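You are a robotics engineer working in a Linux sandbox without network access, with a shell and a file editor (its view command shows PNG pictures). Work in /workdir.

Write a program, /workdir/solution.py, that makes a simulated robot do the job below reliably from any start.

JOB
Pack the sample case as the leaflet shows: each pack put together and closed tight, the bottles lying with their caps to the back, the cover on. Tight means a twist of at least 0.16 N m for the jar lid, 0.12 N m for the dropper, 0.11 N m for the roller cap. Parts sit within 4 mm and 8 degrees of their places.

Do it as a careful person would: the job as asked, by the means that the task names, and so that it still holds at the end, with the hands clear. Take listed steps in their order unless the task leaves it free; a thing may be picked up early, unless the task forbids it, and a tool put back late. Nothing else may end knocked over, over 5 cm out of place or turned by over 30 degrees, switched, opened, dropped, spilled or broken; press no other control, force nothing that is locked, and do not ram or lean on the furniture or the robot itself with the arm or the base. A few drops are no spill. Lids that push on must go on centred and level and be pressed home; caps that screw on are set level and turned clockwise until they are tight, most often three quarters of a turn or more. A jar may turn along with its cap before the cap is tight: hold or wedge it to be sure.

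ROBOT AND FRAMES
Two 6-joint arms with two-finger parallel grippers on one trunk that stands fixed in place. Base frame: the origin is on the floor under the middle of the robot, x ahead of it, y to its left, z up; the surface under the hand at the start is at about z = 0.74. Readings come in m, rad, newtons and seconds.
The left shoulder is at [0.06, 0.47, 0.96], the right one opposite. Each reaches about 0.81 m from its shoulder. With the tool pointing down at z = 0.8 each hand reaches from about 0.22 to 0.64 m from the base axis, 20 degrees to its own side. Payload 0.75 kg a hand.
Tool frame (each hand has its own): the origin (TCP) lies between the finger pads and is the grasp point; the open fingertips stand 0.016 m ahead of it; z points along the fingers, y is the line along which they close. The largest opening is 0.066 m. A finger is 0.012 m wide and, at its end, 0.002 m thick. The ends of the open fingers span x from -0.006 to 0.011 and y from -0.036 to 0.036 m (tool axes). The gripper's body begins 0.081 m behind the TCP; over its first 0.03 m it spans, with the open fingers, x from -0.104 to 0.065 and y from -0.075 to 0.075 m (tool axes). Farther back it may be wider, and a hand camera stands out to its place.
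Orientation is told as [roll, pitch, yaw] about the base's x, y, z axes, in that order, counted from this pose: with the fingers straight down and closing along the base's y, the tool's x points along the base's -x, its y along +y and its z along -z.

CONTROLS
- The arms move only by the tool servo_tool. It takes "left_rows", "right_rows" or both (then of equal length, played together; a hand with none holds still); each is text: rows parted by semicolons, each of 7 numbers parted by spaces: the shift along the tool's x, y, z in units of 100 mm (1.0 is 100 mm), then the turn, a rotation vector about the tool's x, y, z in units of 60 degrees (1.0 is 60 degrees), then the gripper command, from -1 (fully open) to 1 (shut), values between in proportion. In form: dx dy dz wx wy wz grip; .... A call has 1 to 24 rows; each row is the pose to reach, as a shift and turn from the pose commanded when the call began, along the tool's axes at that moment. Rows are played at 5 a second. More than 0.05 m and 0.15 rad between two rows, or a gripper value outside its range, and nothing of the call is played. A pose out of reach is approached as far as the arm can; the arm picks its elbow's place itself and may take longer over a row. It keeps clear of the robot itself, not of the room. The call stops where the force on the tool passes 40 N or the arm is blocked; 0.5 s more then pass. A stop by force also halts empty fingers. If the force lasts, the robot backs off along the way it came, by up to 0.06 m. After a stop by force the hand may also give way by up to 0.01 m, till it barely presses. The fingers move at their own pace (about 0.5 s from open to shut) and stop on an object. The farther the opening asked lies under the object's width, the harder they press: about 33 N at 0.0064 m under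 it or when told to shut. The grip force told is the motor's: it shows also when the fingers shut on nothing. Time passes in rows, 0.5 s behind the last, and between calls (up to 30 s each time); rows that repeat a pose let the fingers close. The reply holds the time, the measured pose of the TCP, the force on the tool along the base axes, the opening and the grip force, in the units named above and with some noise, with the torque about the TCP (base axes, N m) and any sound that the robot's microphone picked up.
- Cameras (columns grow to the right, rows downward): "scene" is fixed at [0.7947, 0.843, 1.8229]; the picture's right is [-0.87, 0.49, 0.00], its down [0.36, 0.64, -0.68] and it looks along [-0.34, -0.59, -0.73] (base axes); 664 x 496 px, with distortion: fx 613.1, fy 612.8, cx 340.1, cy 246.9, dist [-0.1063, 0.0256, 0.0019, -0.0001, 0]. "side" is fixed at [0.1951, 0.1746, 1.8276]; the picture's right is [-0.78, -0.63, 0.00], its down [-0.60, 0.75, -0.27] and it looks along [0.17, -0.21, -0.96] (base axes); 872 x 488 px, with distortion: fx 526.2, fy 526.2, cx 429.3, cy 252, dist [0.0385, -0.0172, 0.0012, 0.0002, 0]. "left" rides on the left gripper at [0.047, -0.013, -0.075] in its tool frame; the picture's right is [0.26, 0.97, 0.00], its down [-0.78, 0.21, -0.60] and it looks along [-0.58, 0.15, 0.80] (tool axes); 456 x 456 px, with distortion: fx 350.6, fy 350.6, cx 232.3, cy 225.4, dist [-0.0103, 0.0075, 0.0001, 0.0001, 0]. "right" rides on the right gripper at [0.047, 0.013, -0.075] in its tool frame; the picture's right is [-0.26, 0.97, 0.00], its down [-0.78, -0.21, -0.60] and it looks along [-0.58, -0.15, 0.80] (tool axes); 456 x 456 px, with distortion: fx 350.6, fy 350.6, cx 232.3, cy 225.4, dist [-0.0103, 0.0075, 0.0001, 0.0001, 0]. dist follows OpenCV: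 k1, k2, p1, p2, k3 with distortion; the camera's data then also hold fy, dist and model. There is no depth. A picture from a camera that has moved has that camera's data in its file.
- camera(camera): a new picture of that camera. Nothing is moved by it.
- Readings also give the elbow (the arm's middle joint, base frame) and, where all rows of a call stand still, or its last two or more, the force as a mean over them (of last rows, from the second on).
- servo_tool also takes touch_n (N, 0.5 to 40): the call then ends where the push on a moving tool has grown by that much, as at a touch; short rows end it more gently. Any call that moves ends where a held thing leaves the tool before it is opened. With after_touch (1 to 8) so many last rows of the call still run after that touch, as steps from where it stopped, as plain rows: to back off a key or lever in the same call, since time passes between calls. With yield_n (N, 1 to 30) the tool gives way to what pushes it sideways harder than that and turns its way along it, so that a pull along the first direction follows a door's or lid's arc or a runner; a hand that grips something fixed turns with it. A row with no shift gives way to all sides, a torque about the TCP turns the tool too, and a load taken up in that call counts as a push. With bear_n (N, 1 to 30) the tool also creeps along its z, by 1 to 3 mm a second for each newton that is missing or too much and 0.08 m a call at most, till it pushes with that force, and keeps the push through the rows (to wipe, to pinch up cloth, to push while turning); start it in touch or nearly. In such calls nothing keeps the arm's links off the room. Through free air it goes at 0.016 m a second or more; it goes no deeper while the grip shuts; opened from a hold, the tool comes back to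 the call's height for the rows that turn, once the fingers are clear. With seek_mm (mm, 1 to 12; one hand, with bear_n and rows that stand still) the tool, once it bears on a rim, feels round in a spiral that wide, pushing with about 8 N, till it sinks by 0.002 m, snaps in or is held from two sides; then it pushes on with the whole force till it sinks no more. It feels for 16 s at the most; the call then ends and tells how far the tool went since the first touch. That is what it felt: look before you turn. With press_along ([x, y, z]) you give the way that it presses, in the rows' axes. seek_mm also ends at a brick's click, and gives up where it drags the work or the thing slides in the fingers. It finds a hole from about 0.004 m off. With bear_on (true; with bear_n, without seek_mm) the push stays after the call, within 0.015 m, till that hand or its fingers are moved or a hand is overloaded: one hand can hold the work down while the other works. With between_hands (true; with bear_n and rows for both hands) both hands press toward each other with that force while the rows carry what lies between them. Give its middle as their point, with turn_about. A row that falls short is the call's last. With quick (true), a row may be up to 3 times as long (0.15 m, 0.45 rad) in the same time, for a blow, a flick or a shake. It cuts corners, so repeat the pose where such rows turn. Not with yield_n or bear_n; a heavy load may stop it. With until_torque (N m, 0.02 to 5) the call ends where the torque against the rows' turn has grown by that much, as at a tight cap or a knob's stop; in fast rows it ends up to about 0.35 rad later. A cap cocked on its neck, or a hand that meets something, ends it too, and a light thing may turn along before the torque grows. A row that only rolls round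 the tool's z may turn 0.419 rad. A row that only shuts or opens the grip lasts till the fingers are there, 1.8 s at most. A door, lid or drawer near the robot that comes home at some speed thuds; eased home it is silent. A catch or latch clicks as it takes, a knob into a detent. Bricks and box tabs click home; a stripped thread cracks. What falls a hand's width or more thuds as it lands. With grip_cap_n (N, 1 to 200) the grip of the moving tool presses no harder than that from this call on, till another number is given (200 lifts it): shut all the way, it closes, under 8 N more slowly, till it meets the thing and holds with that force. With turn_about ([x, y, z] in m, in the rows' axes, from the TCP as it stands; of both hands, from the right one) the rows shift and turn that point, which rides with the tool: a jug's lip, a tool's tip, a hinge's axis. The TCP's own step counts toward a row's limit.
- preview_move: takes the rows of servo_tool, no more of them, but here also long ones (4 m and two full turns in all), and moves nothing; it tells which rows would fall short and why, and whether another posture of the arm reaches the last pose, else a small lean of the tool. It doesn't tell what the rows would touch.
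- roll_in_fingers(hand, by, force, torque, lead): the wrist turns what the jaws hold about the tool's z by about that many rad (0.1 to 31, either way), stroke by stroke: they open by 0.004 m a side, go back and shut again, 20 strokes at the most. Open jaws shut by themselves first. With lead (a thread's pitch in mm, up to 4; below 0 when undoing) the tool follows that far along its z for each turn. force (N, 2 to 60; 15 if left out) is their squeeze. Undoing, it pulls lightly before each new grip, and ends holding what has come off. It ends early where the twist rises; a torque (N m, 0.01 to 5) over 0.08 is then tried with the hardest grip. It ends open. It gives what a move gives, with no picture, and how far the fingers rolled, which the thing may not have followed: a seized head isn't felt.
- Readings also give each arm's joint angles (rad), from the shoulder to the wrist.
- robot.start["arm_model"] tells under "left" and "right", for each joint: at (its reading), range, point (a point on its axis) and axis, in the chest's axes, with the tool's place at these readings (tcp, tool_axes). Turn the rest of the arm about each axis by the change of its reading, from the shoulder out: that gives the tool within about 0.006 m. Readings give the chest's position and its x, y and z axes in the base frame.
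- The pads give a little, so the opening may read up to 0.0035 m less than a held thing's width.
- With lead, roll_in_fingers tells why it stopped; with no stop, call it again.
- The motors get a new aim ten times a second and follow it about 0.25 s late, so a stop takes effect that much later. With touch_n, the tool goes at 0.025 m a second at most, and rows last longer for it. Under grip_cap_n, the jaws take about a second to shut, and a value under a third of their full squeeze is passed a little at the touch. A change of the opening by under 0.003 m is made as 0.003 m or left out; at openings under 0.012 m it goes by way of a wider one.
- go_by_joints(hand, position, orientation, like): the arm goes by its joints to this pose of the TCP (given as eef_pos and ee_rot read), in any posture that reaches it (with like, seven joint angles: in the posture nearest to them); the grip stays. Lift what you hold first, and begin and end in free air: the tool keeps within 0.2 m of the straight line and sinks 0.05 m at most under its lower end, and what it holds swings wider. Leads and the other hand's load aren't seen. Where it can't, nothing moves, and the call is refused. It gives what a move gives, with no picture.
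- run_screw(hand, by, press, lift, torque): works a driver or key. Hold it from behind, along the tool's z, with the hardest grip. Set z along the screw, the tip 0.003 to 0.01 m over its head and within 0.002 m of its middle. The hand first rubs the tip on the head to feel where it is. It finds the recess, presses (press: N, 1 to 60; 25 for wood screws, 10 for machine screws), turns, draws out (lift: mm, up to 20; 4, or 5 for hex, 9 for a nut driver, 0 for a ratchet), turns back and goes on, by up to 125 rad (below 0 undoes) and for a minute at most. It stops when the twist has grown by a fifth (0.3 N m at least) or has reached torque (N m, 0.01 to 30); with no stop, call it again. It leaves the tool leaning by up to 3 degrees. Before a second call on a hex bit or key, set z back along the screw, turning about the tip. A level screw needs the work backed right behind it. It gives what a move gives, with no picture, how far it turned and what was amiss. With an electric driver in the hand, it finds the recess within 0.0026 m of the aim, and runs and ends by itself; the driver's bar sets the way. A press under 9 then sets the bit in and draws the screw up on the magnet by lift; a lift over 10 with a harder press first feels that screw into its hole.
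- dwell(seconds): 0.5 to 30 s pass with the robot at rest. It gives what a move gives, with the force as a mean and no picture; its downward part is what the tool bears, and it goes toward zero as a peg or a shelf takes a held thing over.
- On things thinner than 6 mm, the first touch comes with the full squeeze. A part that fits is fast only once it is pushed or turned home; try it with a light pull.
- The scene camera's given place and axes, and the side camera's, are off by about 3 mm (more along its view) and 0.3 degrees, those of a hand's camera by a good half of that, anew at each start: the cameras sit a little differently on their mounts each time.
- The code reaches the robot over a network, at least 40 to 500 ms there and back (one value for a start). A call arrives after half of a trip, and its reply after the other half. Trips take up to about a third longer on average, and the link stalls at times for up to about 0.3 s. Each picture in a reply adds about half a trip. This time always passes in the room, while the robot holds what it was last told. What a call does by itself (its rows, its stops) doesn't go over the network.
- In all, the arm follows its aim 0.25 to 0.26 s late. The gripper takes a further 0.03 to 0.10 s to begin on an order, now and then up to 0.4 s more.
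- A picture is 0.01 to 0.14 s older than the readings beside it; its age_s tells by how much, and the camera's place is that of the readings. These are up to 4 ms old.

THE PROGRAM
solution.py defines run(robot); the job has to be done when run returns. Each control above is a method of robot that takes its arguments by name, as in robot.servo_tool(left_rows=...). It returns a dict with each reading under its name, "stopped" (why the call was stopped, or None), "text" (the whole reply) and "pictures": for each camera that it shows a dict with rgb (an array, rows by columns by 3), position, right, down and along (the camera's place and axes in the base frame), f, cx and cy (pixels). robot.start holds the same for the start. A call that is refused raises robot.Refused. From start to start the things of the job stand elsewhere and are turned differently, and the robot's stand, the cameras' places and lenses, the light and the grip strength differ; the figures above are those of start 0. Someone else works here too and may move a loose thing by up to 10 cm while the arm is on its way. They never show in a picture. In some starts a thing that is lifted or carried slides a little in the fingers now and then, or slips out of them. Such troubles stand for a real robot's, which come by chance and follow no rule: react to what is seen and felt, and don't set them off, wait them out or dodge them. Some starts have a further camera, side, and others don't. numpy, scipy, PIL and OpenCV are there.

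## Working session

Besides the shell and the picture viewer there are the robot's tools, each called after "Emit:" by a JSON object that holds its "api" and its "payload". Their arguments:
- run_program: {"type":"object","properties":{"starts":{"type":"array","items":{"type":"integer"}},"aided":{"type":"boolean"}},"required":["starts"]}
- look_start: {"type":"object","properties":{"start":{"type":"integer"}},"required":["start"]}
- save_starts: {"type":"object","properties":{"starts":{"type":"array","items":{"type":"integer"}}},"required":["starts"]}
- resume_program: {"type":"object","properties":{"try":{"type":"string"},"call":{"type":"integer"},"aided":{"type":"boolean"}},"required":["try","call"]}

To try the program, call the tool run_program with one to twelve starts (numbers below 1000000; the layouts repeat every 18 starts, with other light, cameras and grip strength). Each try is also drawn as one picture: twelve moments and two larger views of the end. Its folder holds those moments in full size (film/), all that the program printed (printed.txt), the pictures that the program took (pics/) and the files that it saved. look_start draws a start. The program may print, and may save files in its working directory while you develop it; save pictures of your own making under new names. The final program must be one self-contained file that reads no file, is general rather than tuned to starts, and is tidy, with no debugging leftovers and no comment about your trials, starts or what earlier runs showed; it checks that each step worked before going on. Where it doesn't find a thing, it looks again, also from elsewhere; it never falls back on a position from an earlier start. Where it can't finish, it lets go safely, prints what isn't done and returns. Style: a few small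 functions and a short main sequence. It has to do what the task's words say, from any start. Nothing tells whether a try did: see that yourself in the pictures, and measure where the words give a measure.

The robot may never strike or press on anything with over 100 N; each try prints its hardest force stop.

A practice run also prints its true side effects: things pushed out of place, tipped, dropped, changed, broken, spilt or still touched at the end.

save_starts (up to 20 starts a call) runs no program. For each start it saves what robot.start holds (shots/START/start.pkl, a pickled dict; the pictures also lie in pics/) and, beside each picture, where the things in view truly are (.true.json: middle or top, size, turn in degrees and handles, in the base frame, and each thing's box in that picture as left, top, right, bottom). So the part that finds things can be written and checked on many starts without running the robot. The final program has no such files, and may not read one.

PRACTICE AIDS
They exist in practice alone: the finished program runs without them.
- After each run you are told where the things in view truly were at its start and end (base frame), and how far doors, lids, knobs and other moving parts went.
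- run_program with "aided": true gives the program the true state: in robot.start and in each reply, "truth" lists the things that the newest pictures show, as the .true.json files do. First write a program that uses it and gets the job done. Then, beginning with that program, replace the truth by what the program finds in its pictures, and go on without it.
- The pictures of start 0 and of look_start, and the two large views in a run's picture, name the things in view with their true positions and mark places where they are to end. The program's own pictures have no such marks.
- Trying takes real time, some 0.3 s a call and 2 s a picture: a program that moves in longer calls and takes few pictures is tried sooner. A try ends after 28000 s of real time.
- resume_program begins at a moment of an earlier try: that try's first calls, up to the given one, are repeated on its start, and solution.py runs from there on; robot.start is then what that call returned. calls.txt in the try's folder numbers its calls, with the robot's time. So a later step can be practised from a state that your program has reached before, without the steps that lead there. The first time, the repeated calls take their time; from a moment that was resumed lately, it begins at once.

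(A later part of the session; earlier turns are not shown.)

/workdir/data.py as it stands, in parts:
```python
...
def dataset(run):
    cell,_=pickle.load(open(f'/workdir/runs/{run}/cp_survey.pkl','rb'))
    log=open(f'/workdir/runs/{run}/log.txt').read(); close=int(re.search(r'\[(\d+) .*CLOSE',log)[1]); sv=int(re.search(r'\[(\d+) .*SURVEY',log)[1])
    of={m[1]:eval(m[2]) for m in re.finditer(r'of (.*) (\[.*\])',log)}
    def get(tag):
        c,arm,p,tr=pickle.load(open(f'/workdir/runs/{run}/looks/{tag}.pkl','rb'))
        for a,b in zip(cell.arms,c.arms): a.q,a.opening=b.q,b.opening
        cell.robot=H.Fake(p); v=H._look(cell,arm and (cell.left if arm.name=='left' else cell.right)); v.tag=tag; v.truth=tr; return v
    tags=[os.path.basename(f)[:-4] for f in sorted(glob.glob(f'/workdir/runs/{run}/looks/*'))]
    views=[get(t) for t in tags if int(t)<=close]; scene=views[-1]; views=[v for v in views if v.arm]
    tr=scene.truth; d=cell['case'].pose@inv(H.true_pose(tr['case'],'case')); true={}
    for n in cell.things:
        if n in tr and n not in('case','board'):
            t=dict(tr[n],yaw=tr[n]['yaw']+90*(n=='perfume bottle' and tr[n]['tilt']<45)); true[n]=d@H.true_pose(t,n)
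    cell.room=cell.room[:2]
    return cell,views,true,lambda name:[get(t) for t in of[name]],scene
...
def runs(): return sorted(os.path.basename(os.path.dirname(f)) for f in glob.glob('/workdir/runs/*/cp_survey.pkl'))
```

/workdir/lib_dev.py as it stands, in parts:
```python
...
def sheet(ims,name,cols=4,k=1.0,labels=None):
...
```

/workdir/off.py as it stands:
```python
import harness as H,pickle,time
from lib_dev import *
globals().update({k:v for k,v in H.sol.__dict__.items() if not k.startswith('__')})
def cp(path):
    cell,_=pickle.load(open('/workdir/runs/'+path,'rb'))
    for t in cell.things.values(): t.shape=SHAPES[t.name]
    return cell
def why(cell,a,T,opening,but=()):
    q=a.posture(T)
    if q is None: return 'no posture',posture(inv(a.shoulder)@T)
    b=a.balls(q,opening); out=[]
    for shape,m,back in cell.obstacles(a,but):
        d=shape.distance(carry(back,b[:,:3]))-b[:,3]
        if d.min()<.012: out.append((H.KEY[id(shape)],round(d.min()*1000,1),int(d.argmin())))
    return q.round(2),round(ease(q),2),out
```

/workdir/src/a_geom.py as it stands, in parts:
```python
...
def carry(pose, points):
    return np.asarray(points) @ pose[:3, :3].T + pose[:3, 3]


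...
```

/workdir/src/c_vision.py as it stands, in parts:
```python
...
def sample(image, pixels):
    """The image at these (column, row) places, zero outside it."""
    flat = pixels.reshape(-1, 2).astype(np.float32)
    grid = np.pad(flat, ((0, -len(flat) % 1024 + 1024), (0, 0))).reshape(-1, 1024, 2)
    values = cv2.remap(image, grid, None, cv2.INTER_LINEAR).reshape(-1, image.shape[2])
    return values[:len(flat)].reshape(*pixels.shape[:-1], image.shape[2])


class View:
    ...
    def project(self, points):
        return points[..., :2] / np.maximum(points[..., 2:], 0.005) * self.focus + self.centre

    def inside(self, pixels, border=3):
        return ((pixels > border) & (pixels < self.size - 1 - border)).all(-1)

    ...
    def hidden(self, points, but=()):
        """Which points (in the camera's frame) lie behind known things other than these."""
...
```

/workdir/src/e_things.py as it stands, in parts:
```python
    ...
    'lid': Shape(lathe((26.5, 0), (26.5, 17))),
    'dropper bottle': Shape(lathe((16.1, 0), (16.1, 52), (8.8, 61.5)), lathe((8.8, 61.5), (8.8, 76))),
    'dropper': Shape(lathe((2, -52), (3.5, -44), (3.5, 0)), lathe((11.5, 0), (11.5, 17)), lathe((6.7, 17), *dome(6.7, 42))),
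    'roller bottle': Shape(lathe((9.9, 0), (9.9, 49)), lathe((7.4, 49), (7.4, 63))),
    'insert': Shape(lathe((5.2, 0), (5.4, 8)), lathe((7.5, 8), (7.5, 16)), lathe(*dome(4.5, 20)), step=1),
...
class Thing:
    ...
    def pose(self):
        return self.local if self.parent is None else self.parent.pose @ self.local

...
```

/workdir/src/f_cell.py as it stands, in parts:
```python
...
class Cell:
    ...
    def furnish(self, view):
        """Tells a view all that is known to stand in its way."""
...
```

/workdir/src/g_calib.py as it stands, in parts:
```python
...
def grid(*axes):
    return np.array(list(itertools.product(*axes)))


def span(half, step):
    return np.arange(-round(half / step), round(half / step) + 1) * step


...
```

View /workdir/view/a.png

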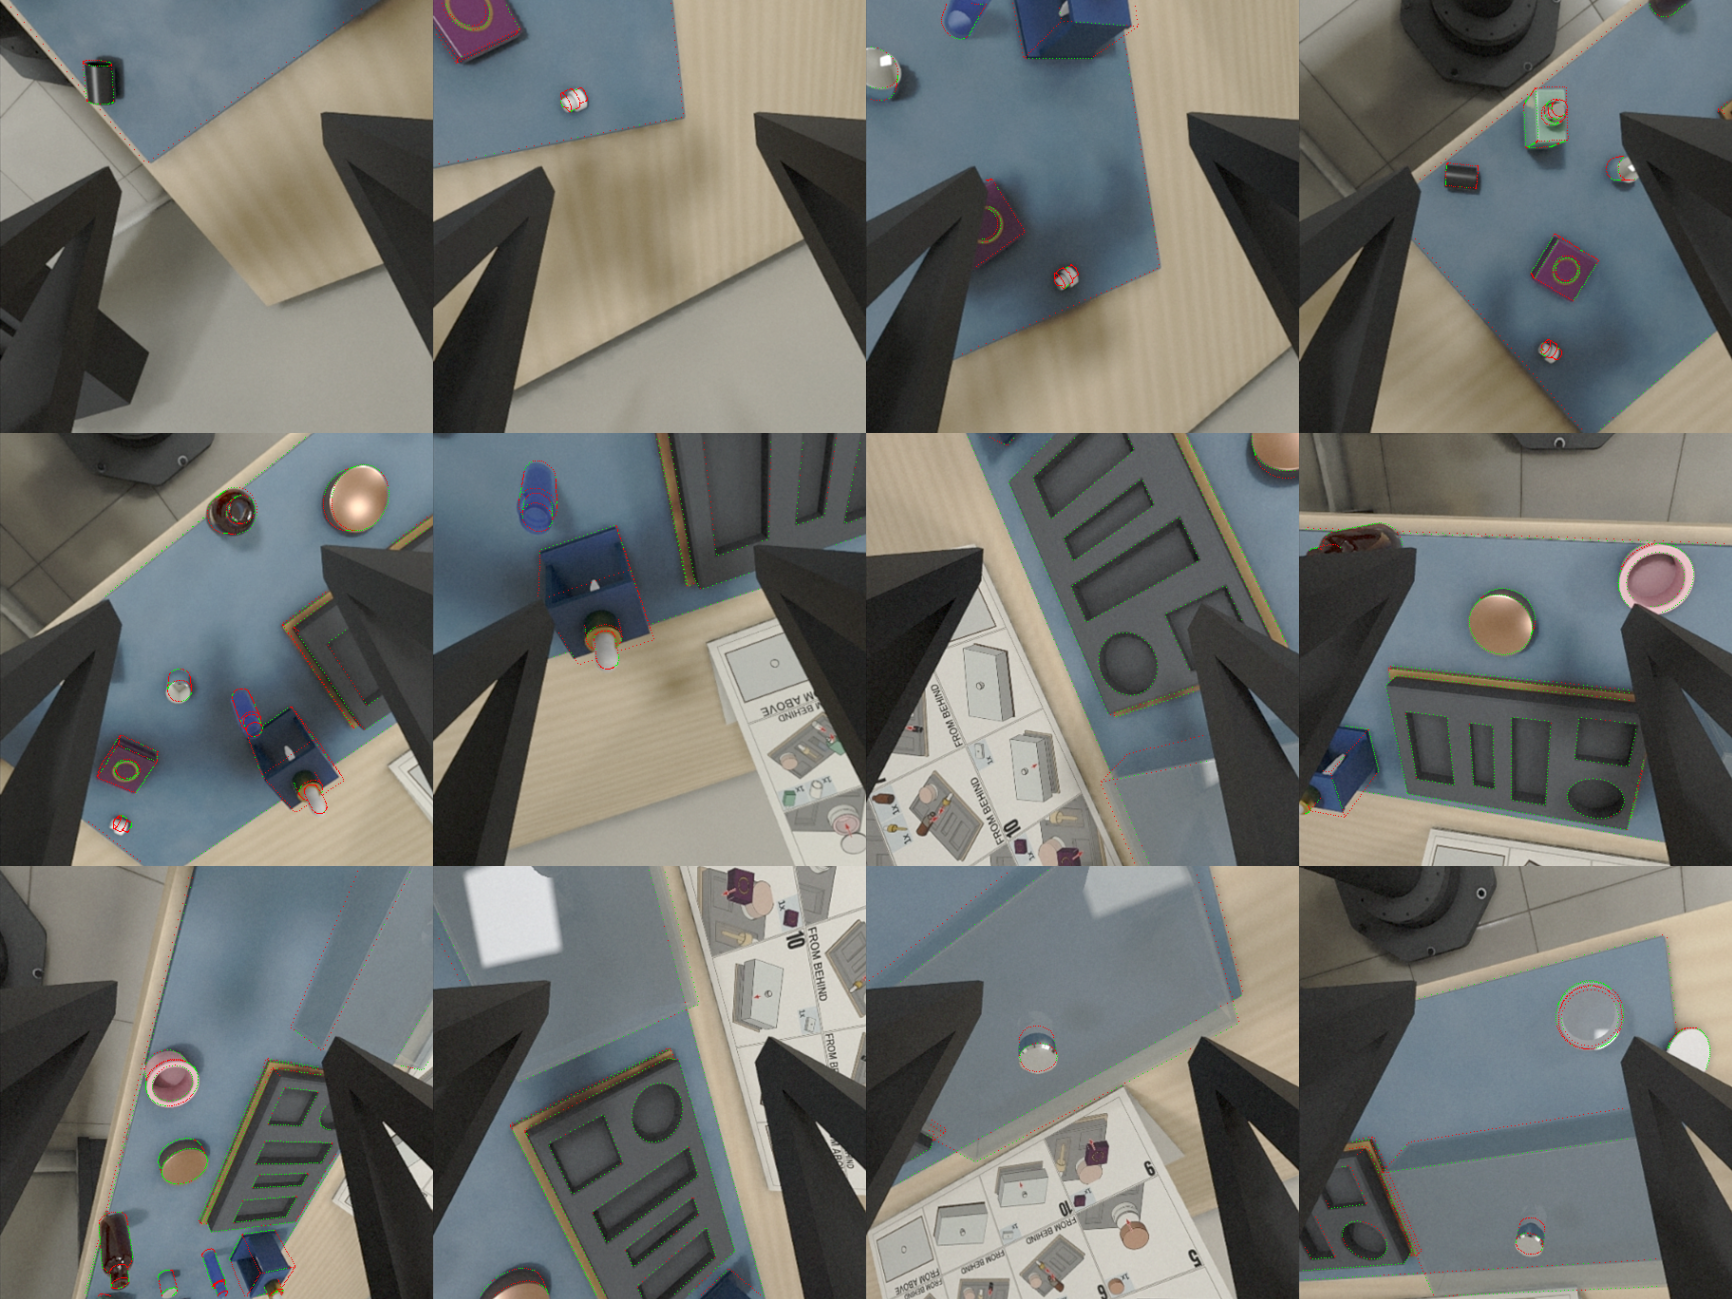

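```bash
cd /workdir; python3 - <<'E'
from data import *
ims=[]
for name,k,half in (('hanger',1.2,115),('roller cap',3,46),('insert',4,34.5),('perfume cap',3,46),('jar',2,69)):
  for run in runs()[:3]:
    cell,views,true,close,scene=dataset(run)
    for v in close(name):
        p=v.project(carry(inv(v.pose)@true[name],SHAPES[name].middle))
        ims.append(cv2.resize(cv2.getRectSubPix(gam(v.rgb,.75),(int(2*half),)*2,tuple(map(float,p))),(276,276),interpolation=cv2.INTER_CUBIC))
sheet(ims,'a',6)
E
```

```text
(no output)
```

View /workdir/view/a.png

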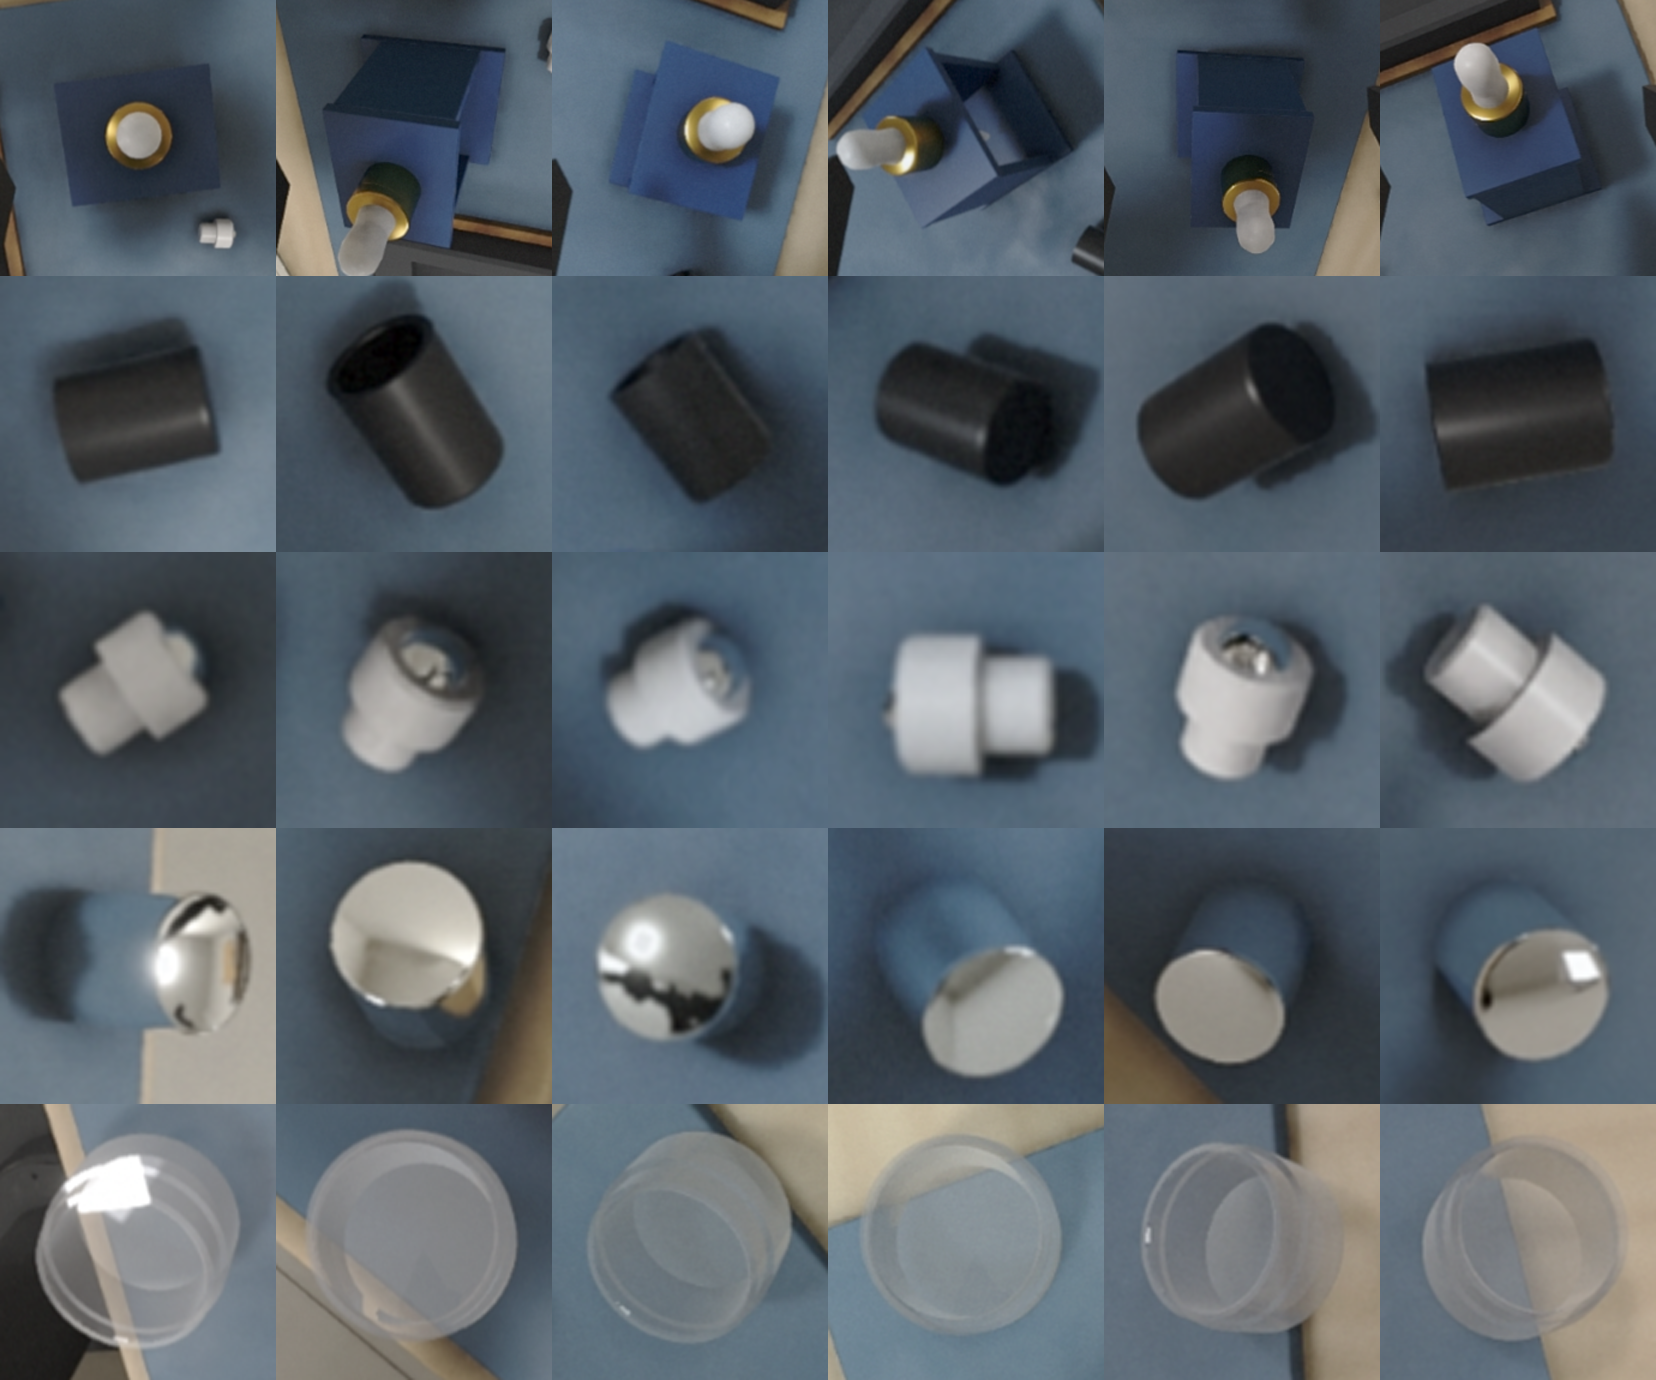

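```bash
cd /workdir; cat > t22.py <<'E'
from data import *
from collections import defaultdict
C=defaultdict(list)
def feat(c): l=np.log(c+12.); return np.c_[l[:,0]-l[:,1],l[:,2]-l[:,1],l[:,1]]
for run in runs():
    cell,views,true,close,scene=dataset(run)
    for n,p in true.items(): cell[n].put(p)
    for v in views: cell.furnish(v)
    def colours(v,P,but):
        P=carry(inv(v.pose),P); uv=v.project(P); ok=v.inside(uv)&(P[:,2]>.05); ok[ok]=~v.hidden(P[ok],but)
        return sample(cv2.blur(v.rgb,(3,3)),uv[ok]).astype(float)
    G=carry(cell['board'].pose,grid(span(.15,.02),span(.43,.02),[.001])); Tb=carry(cell['board'].pose,grid(span(.15,.02),[-.6,-.55,-.5,.5,.55],[-.009]))
    for a in cell.arms:
        vs=[v for v in views if v.arm is a]
        ref=np.median(np.vstack([colours(v,G,()) for v in vs]),0); per=[np.median(c[:,1]) for v in vs if len(c:=colours(v,G,()))>20]
        print(run,a.name,ref,np.percentile(per,[0,25,75,100]))
        gain=np.array([80,105,125])/ref
        for v in vs:
            C['board']+=list(colours(v,G[::9],())*gain); C['table']+=list(colours(v,Tb,())*gain)
            for n in true:
                t=cell[n]; at={'cover':[0,0,.074],'perfume cap':[0,0,.027],'dropper':[0,0,.03],'hanger':[0,.02,.06],'dropper bottle':[0,0,.03],'roller bottle':[0,0,.03],'perfume bottle':[0,0,.03]}.get(n,t.shape.middle)
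                if n=='perfume cap' and t.pose[2,2]<.5: continue
                C[n]+=list(colours(v,carry(t.pose,[at]),[t])*gain)
for n,c in C.items():
    f=feat(np.array(c)); print(f'{n:15}',len(c),np.median(c,0).round(),np.median(f,0).round(2),(np.percentile(abs(f-np.median(f,0)),80,axis=0)/1.28).round(2))
E
python3 t22.py
```

```text
038_start19 left [76. 88. 98.] [ 79.    85.5   97.25 105.  ]
038_start19 right [ 80.  96. 107.] [ 77.  94.  98. 105.]
038_start20 left [64. 81. 93.] [73.   76.75 89.5  95.  ]
038_start20 right [ 72.  89. 104.] [ 76.    81.5   93.25 102.  ]
038_start21 left [64. 77. 88.] [71.   74.   80.75 85.  ]
038_start21 right [66. 79. 90.] [60.    75.25  82.875 87.   ]
038_start22 left [ 77.  90. 100.] [80.   88.25 93.25 98.  ]
038_start22 right [ 75.  92. 102.] [ 74.    83.25  97.   101.  ]
038_start23 left [ 88. 111. 125.] [ 97.    106.625 115.75  121.   ]
038_start23 right [ 74.  93. 109.] [ 70.     89.375  93.875 105.   ]
038_start24 left [64. 75. 83.] [65.5  70.75 77.5  82.  ]
038_start24 right [82. 91. 96.] [ 64.    87.75  92.75 104.  ]
038_start25 left [ 96. 106. 115.] [ 93.    96.   112.25 121.  ]
038_start25 right [ 90. 103. 111.] [ 89.    96.5  108.75 119.  ]
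038_start26 left [69. 76. 76.] [65. 71. 78. 87.]
038_start26 right [78. 88. 89.] [ 61.    84.25  95.75 108.  ]
board           3933 [ 81. 106. 125.] [-0.24  0.17  4.77] [0.09 0.09 0.21]
table           2189 [158. 157. 138.] [ 0.01 -0.13  5.13] [0.04 0.07 0.17]
hanger          81 [30. 52. 95.] [-0.38  0.48  4.16] [0.1  0.06 0.18]
jar             31 [122. 140. 151.] [-0.11  0.08  5.02] [0.05 0.07 0.1 ]
cup             38 [98. 73. 83.] [0.28 0.12 4.44] [0.09 0.02 0.34]
liner           68 [217. 239. 251.] [-0.09  0.05  5.53] [0.02 0.02 0.09]
lid             111 [140. 114.  91.] [ 0.19 -0.19  4.84] [0.06 0.09 0.32]
dropper bottle  38 [29. 17. 20.] [0.27 0.05 3.36] [0.12 0.11 0.22]
dropper         59 [152. 162. 170.] [-0.08  0.04  5.16] [0.02 0.02 0.15]
roller bottle   45 [ 29.  45. 114.] [-0.34  0.77  4.05] [0.07 0.09 0.16]
insert          60 [164. 179. 188.] [-0.08  0.05  5.25] [0.02 0.02 0.23]
roller cap      49 [29. 32. 34.] [-0.07  0.04  3.79] [0.03 0.03 0.56]
perfume bottle  45 [ 82. 113. 104.] [-0.38 -0.07  4.83] [0.08 0.03 0.19]
perfume cap     42 [141. 154. 158.] [-0.08 -0.    5.11] [0.02 0.03 0.15]
compact         58 [89. 50. 85.] [0.46 0.43 4.12] [0.2  0.21 0.33]
cover           47 [ 95. 103.  97.] [-0.06 -0.04  4.74] [0.06 0.06 0.52]
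```

```bash
cd /workdir && ls && wc -l src/*.py
```

```text
__pycache__
cal005.pkl
casefits.pkl
collect1.py
data.py
devrob.py
devvis.py
dry.py
dry.txt
exp.py
exp_cap.py
exp_jar.py
expbase.py
fitkin.py
harness.py
kin.py
last.sh
lib_dev.py
looks.py
off.py
p1.py
pics
plot.py
rect.py
runs
sfm.py
shots
solution.py
src
start0
t1.py
t10.py
t11.py
t12.py
t13.py
t14.py
t15.py
t16.py
t17.py
t18.py
t19.py
t2.py
t20.py
t21.py
t22.py
t3.py
t4.py
t5.py
t6.py
t7.py
t8.py
t9.py
view
  153 src/a_geom.py
   77 src/b_kin.py
  134 src/c_vision.py
  169 src/d_arm.py
   77 src/e_things.py
  131 src/f_cell.py
  123 src/g_calib.py
   70 src/h_measure.py
  269 src/i_skills.py
  241 src/j_joints.py
   54 src/k_find.py
   30 src/l_job.py
 1528 total
```

```bash
cd /workdir && cat src/a_geom.py src/b_kin.py src/c_vision.py
```

```text
"""Packs the sample case as its leaflet shows, with two arms and their hand cameras.

Everything is found by fitting the edges of known shapes to pictures. The arms and their cameras are
first calibrated on the case; each grasp, joint and placement is then measured again at close range.
"""
import itertools
from collections import namedtuple
from contextlib import contextmanager
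from functools import lru_cache

import cv2
import numpy as np
from scipy.optimize import least_squares
from scipy.spatial import ConvexHull
from scipy.spatial.distance import cdist
from scipy.spatial.transform import Rotation

MM, DEG = 0.001, np.pi / 180
X, Y, Z = np.eye(3)
norm, inv = np.linalg.norm, np.linalg.inv


class Trouble(Exception):
    """A step did not work; it may be tried again."""


# ---------------------------------------------------------------- poses (4 x 4 matrices)

def screw(step):
    """The pose that shifts by step[:3] and turns by the rotation vector step[3:]."""
    pose = np.eye(4)
    pose[:3, :3] = cv2.Rodrigues(np.array(step[3:], float))[0]
    pose[:3, 3] = step[:3]
    return pose


def unscrew(pose):
    return np.r_[pose[:3, 3], Rotation.from_matrix(pose[:3, :3]).as_rotvec()]


def small_step(a, b):
    """The step from pose a to the nearby pose b, in a's axes."""
    m = a[:3, :3].T @ b[:3, :3]
    return np.r_[(b[:3, 3] - a[:3, 3]) @ a[:3, :3], np.array([m[2, 1] - m[1, 2], m[0, 2] - m[2, 0], m[1, 0] - m[0, 1]]) / 2]


def shift(by):
    pose = np.eye(4)
    pose[:3, 3] = by
    return pose


def turn(by):
    return screw([0, 0, 0, *by])


def frame(origin, z, y):
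    """The pose at origin with this z axis and its y axis as near to y as may be."""
    pose = shift(origin)
    pose[:3, 2] = unit(z)
    pose[:3, 0] = unit(np.cross(y, z))
    pose[:3, 1] = np.cross(pose[:3, 2], pose[:3, 0])
    return pose


def carry(pose, points):
    return np.asarray(points) @ pose[:3, :3].T + pose[:3, 3]


def unit(vector):
    return np.asarray(vector) / (norm(vector, axis=-1, keepdims=True) + 1e-12)


def angle(a, b):
    return np.arccos(np.clip(unit(a) @ unit(b), -1, 1))


def heading(azimuth):
    return np.array([np.cos(azimuth), np.sin(azimuth), 0.0])


def between(a, b, share):
    return a @ screw(unscrew(inv(a) @ b) * share)


# ---------------------------------------------------------------- shapes (sizes given in mm)

def ring(radius, z, x=0, y=0, count=48):
    return np.array([radius * heading(a) + [x, y, z] for a in np.arange(count) * 2 * np.pi / count])


def rectangle(length, width, z, x=0, y=0):
    return np.array([[x + i * length / 2, y + j * width / 2, z] for i, j in ((1, 1), (-1, 1), (-1, -1), (1, -1))])


def lathe(*profile):
    return np.vstack([ring(radius, z) for radius, z in profile])


def block(length, width, foot, top, x=0, y=0):
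    return np.vstack([rectangle(length, width, z, x, y) for z in (foot, top)])


def hull_edges(hull):
    """Each edge of a convex hull as (start, end, normal of one face, normal of the other)."""
    normals = hull.equations[:, :3]
    return [(*hull.points[np.delete(corners, k)], normals[i], normals[j])
            for i, corners in enumerate(hull.simplices) for k, j in enumerate(hull.neighbors[i])
            if j > i and normals[i] @ normals[j] < 0.9999]


class Shape:
    """Convex pieces plus outlines drawn on them, with points along every edge that a camera may see."""

    def __init__(self, *pieces, marks=(), step=2.0, clear=False, cut=-np.inf):
        hulls = [ConvexHull(np.asarray(piece) * MM) for piece in pieces]
        self.planes = [np.unique(hull.equations.round(7), axis=0) for hull in hulls]
        self.corners = np.vstack([hull.points[hull.vertices] for hull in hulls])
        self.middle = (self.corners.min(0) + self.corners.max(0)) / 2
        self.radius = norm(self.corners - self.middle, axis=1).max()
        self.clear = clear
        edges = [edge for hull in hulls for edge in hull_edges(hull)]
        edges += [(a * MM, b * MM, Z, -Z) for mark in marks for a, b in zip(mark, np.roll(mark, 1, 0))]
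        samples = []
        for a, b, one, other in edges:
            count = max(1, round(norm(b - a) / (step * MM)))
            samples += [(a + (b - a) * (k + 0.5) / count, b - a, one, other) for k in range(count)]
        samples = np.array([row for row in samples if row[0][2] > cut * MM])
        self.points, self.tangents, self.faces = samples[:, 0], unit(samples[:, 1]), samples[:, 2:]
        self.sharp = (self.faces[:, 0] * self.faces[:, 1]).sum(1) < 0.45
        self.skin = self.points[np.unique((self.points / (self.radius / 4)).round(), axis=0, return_index=True)[1]]

    def distance(self, points):
        """About how far the points lie outside the shape (below zero inside)."""
        return np.min([(points @ p[:, :3].T + p[:, 3]).max(-1) for p in self.planes], axis=0)

    def hides(self, points, eye, margin):
        """Which points cannot be seen from eye, with the shape grown by margin."""
        hidden = np.zeros(len(points), bool)
        for planes in self.planes:
            start = points @ planes[:, :3].T + planes[:, 3] - margin
            rate = (eye - points) @ planes[:, :3].T + 1e-12
            cross = -start / rate
            enter = np.where(rate < 0, cross, 0).max(1, initial=0)
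            hidden |= enter < np.where(rate > 0, cross, 1).min(1, initial=1)
        return hidden

    def outline(self, eye, creases=True):
        """Points and tangents of the silhouettes and creases that show from eye."""
        front = np.einsum('nkj,nj->nk', self.faces, eye - self.points) > 0
        shown = np.flatnonzero((front[:, 0] != front[:, 1]) | (creases & self.sharp & front[:, 0]))
        shown = shown[~self.hides(self.points[shown], eye, -0.2 * MM)]
        return self.points[shown], self.tangents[shown]


# ---------------------------------------------------------------- the arms' geometry

UPPER_ARM, FOREARM, HAND = np.array([0.05955, 0, 0.3]), 0.3, 0.2
LOWEST = np.array([-1.9, -1.815, -1.2, -3.054, 0.15, -3.054])
HIGHEST = np.array([1.9, 1.222, 1.536, 3.054, 2.199, 3.054])
TO_ELBOW, TO_WRIST, TO_TOOL = shift(UPPER_ARM), shift(X * FOREARM), frame(X * HAND, X, Y)
DOWN = frame([0, 0, 0], -Z, Y)


def links(q):
    """The poses of upper arm, forearm and tool, seen from the shoulder."""
    upper = turn(Z * q[0]) @ turn(Y * q[1])
    fore = upper @ TO_ELBOW @ turn(Y * q[2])
    return upper, fore, fore @ TO_WRIST @ turn(X * q[3]) @ turn(Y * q[4]) @ turn(X * q[5]) @ TO_TOOL


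def posture(pose):
    """The joint angles, wrist bent forward, that put the tool there, seen from the shoulder; None if it is too far."""
    wrist = pose[:3, 3] - pose[:3, 2] * HAND
    far, upper = norm(wrist), norm(UPPER_ARM)
    if not 0.1 < far < upper + FOREARM:
        return None
    rise = np.arcsin(wrist[2] / far)
    waist = np.arctan2(wrist[1], wrist[0])
    shoulder = angle(UPPER_ARM, X) - rise - np.arccos((upper ** 2 + far ** 2 - FOREARM ** 2) / (2 * upper * far))
    slope = np.arccos((FOREARM ** 2 + far ** 2 - upper ** 2) / (2 * FOREARM * far)) - rise
    m = (turn(Z * waist) @ turn(Y * slope))[:3, :3].T @ pose[:3, :3] @ TO_TOOL[:3, :3].T
    return np.array([waist, shoulder, slope - shoulder, np.arctan2(m[1, 0], -m[2, 0]),
                     np.arccos(np.clip(m[0, 0], -1, 1)), np.arctan2(m[0, 1], m[0, 2])])


def jacobian(q):
    """The step of the tool, in its own axes, for a turn of each joint."""
    tool = links(q)[2]
    return np.array([small_step(tool, links(q + 1e-5 * joint)[2]) for joint in np.eye(6)]).T / 1e-5


def sag_and_slack(q):
    """How far each soft joint hangs off its command, and how far its friction lets it trail to either side."""
    upper, fore, tool = links(q)
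    outward = heading(q[0])
    load = (9.05 * fore[:3, 3] + 12.5 * carry(fore, X * FOREARM) + 0.7 * tool[:3, 2]) @ outward
    sag = [0, 3.18 * load, 6 * fore[:3, 0] @ outward, 0, 0, 0]
    return np.array(sag) / 1000, np.array([2.2, 10 + 1.1 * load, 4.5, 2.5, 3, 3]) / 1000


def finger(side, back):
    """The corners (mm) of a shut finger, from its tip back to the sections given as (z, x from, x to, y from, y to)."""
    sections = [(16.4, -1.6, 8.4, 0.2, 2.0), (-39, -21.1, 19.5, 5.4, 25.8), *back]
    return np.array([(x, side * y, z) for z, x0, x1, y0, y1 in sections for x in (x0, x1) for y in (y0, y1)])


def finger_balls():
    """Balls (x, y, z, radius) that fill the shut finger on the side of +y."""
    rows = []
    for z, count in ((15.5, 4), (12, 4), (8, 4), (3, 3), (-4, 3), (-13, 3), (-25, 2), (-41, 2), (-62, 3)):
        x0, x1, y0, y1 = (np.interp(-z, (-16.4, 39, 62), ends) for ends in
                          ((-1.6, -21, -32), (8.4, 19.5, 32), (0.2, 5.4, 6), (2, 26, 28)))
        radius = (y1 - y0) / 2
        rows += [(x, y0 + radius, z, radius) for x in np.linspace(x0 + radius, x1 - radius, count)]
    return np.array(rows) * MM


PADS = np.array([3, 0, 10]) * MM
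FINGER_TIPS = [Shape(finger(side, []), step=1.5, cut=-30) for side in (1, -1)]
FINGERS = [Shape(finger(side, []), finger(side, [(-52, -28, 31, 5.5, 28), (-76, -32, 30, 6, 28)])[4:], step=9)
           for side in (1, -1)]
PALM = Shape(block(60, 154, -114, -76), block(84, 84, -230, -114), block(80, 46, -150, -90, x=-76), step=30)
FINGER_BALLS = finger_balls()
PALM_BALLS = np.array([(x, y, -96, 21) for x in (-12, 12) for y in (-60, -36, -12, 12, 36, 60)]
                      + [(53, y, -82, 15) for y in (-13, 13)] + [(-86, y, -118, 29) for y in (-5, 5)]
                      + [(-45, 0, -122, 20), (0, 0, -130, 36), (0, 0, -165, 45), (0, 0, -200, 45)]) * MM
FOREARM_BALLS = np.array([(x, 0, 0, 45) for x in np.arange(0, 300, 50)]) * MM
CAMERA = {side: frame([0.0474, -0.0126 * side, -0.0758 + 0.0006 * side], [-0.5767, 0.1531 * side, 0.8025],
                      [-0.7756, 0.2059 * side, -0.5967]) for side in (1, -1)}


# ---------------------------------------------------------------- pictures

def sample(image, pixels):
    """The image at these (column, row) places, zero outside it."""
    flat = pixels.reshape(-1, 2).astype(np.float32)
    grid = np.pad(flat, ((0, -len(flat) % 1024 + 1024), (0, 0))).reshape(-1, 1024, 2)
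    values = cv2.remap(image, grid, None, cv2.INTER_LINEAR).reshape(-1, image.shape[2])
    return values[:len(flat)].reshape(*pixels.shape[:-1], image.shape[2])


class View:
    """An undistorted picture with its edges, and the pose that its camera was said to have."""

    def __init__(self, picture):
        self.focus = np.array([picture['f'], picture.get('fy', picture['f'])])
        self.centre = np.array([picture['cx'], picture['cy']])
        matrix = np.r_[np.c_[np.diag(self.focus), self.centre], [Z]]
        self.size = np.array(picture['rgb'].shape[1::-1])
        maps = cv2.initUndistortRectifyMap(matrix, np.array(picture.get('dist', np.zeros(5)), float), None, matrix,
                                           tuple(map(int, self.size)), cv2.CV_32FC1)
        self.rgb = cv2.remap(np.uint8(picture['rgb']), *maps, cv2.INTER_CUBIC, borderMode=cv2.BORDER_REPLICATE)
        self.told = frame(picture['position'], picture['along'], picture['down'])
        self.pose = self.told
        self.blockers = []

    @lru_cache(8)
    def tensor(self):
        """The products of the colour gradients at each pixel, and the level under which they are faint."""
        rgb = cv2.GaussianBlur(np.float32(self.rgb), (0, 0), 0.7)
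        across, down = (cv2.Scharr(rgb, -1, *order, scale=1 / 32) for order in ((1, 0), (0, 1)))
        faint = (2.5 + 0.025 * cv2.blur(rgb.mean(2), (9, 9))) ** 2
        return np.dstack([(across * across).sum(2), (across * down).sum(2), (down * down).sum(2), faint])

    @lru_cache(40)
    def flow(self, blur):
        """How clearly there is an edge at each pixel, in thousandths, as a vector at twice the angle of its normal."""
        xx, xy, yy, faint = np.moveaxis(self.tensor(), -1, 0)
        return np.int16(1000 * cv2.GaussianBlur(np.dstack([xx - yy, 2 * xy]) / (xx + yy + faint)[..., None], (0, 0), blur))

    def project(self, points):
        return points[..., :2] / np.maximum(points[..., 2:], 0.005) * self.focus + self.centre

    def inside(self, pixels, border=3):
        return ((pixels > border) & (pixels < self.size - 1 - border)).all(-1)

    def normals(self, points, tangents):
        """The directions in the picture across edges that are given in the camera's frame."""
        along = tangents[..., :2] * points[..., 2:] - points[..., :2] * tangents[..., 2:]
        return unit(along[..., ::-1] * [1, -1])

    def hidden(self, points, but=()):
        """Which points (in the camera's frame) lie behind known things other than these."""
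        hidden = np.zeros(len(points), bool)
        for owner, shape, pose, margin in self.blockers if len(points) else ():
            middle = carry(pose, shape.middle)
            share = np.clip(points @ middle / (points ** 2).sum(1), 0, 1)
            near = norm(points * share[:, None] - middle, axis=1) < shape.radius + 0.005
            if owner not in but and near.any():
                back = inv(pose)
                hidden[near] |= shape.hides(carry(back, points[near]), back[:3, 3], margin)
        return hidden

    def outline(self, shape, pose, but=(), creases=True):
        """The edge points and tangents of a shape at this pose (in the camera's frame) that are in sight."""
        points, tangents = shape.outline(inv(pose)[:3, 3], creases)
        seen = carry(pose, points)
        keep = np.flatnonzero(self.inside(self.project(seen)) & (seen[:, 2] > 0.02))
        keep = keep[~self.hidden(seen[keep], but)]
        return points[keep], tangents[keep]

    def agreement(self, outline, poses, blur):
        """For each pose, the sum over the outline of how clearly the picture has an edge along it (0 to 1 each)."""
        points = outline[0] @ np.swapaxes(poses[..., :3, :3], -1, -2) + poses[..., None, :3, 3]
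        first = poses.reshape(-1, 4, 4)[poses.size // 32]
        u, v = self.normals(carry(first, outline[0]), outline[1] @ first[:3, :3].T).T
        return np.tensordot(sample(self.flow(blur), self.project(points)), np.c_[u * u - v * v, 2 * u * v] / 1000)

    def edges(self, outline, pose, reach):
        """How far (pixels) the picture's edges lie off the outline, their weights, and the rates by a step of pose."""
        points = carry(pose, outline[0])
        normals = self.normals(points, outline[1] @ pose[:3, :3].T)
        steps = np.arange(-np.ceil(reach) - 1, np.ceil(reach) + 2)
        across = self.project(points)[:, None] + steps[:, None] * normals[:, None]
        aside = (normals[:, ::-1] * [1, -1])[:, None]
        xx, xy, yy, faint = np.moveaxis(sum(sample(self.tensor(), across + k * aside) for k in (-1, 0, 1)) / 3, -1, 0)
        u, v = normals.T[..., None]
        power = np.maximum(u * u * xx + 2 * u * v * xy + v * v * yy, 1e-6)
        clearness = np.maximum(2 * power - xx - yy, 0) / (xx + yy + faint + 1e-6)
        before, peak, after = (np.log(power)[:, k:len(steps) - 2 + k] for k in range(3))
        offsets = steps[1:-1] + (after - before) / np.maximum(2 * (2 * peak - before - after), 1e-6)
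        weights = clearness[:, 1:-1] ** 2 * np.exp(-2 * (offsets / reach) ** 2) * ((peak > before) & (peak >= after))
        best = np.arange(len(points)), weights.argmax(1)
        pull = normals * self.focus / points[:, 2:]
        pull = np.c_[pull, -(pull * points[:, :2]).sum(1) / points[:, 2]] @ pose[:3, :3]
        return np.clip(offsets[best], -reach, reach), weights[best], np.c_[pull, np.cross(outline[0], pull)]


class Sight(namedtuple('Sight', 'view shape but creases', defaults=[(), True])):
    """A shape in a picture; the things listed in `but` do not hide it."""

    def outline(self, pose):
        return self.view.outline(self.shape, pose, self.but, self.creases)


Fit = namedtuple('Fit', 'x spread match count information')


def fit(sights, place, spread, reaches=(6, 6, 4, 3, 2, 2, 2), x=None, worth=np.inf):
    """Finds the x, near zero within spread, for which the shapes at the poses place(x) best lie on the edges.

    Neighbouring edge points err alike, so all of a sight's points count for `worth` separate ones at the most.
    """
    spread = np.asarray(spread, float)
    x = np.zeros(len(spread)) if x is None else np.array(x, float)
    free = np.flatnonzero(spread)
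    for count, reach in enumerate(reaches):
        poses = place(x)
        if count % 3 == 0:
            outlines = [sight.outline(pose) for sight, pose in zip(sights, poses)]
            nudged = [place(x + 1e-5 * np.eye(len(x))[i]) for i in free]
            rates = [np.array([small_step(pose, n[k]) for n in nudged]).T / 1e-5 for k, pose in enumerate(poses)]
        information, gradient, match = np.diag(spread[free] ** -2.0), -x[free] / spread[free] ** 2, []
        for sight, outline, pose, rate in zip(sights, outlines, poses, rates):
            offsets, weights, pull = sight.view.edges(outline, pose, reach)
            match.append(weights.sum())
            pull, weights = pull @ rate, weights / (1 + weights.sum() / worth)
            information += pull.T @ (pull * weights[:, None])
            gradient += pull.T @ (weights * offsets)
        x[free] += np.linalg.solve(information, gradient)
    left = np.zeros(len(x))
    left[free] = np.sqrt(np.diag(inv(information)))
    return Fit(x, left, np.array(match), np.array([len(o[0]) for o in outlines]), information)
```

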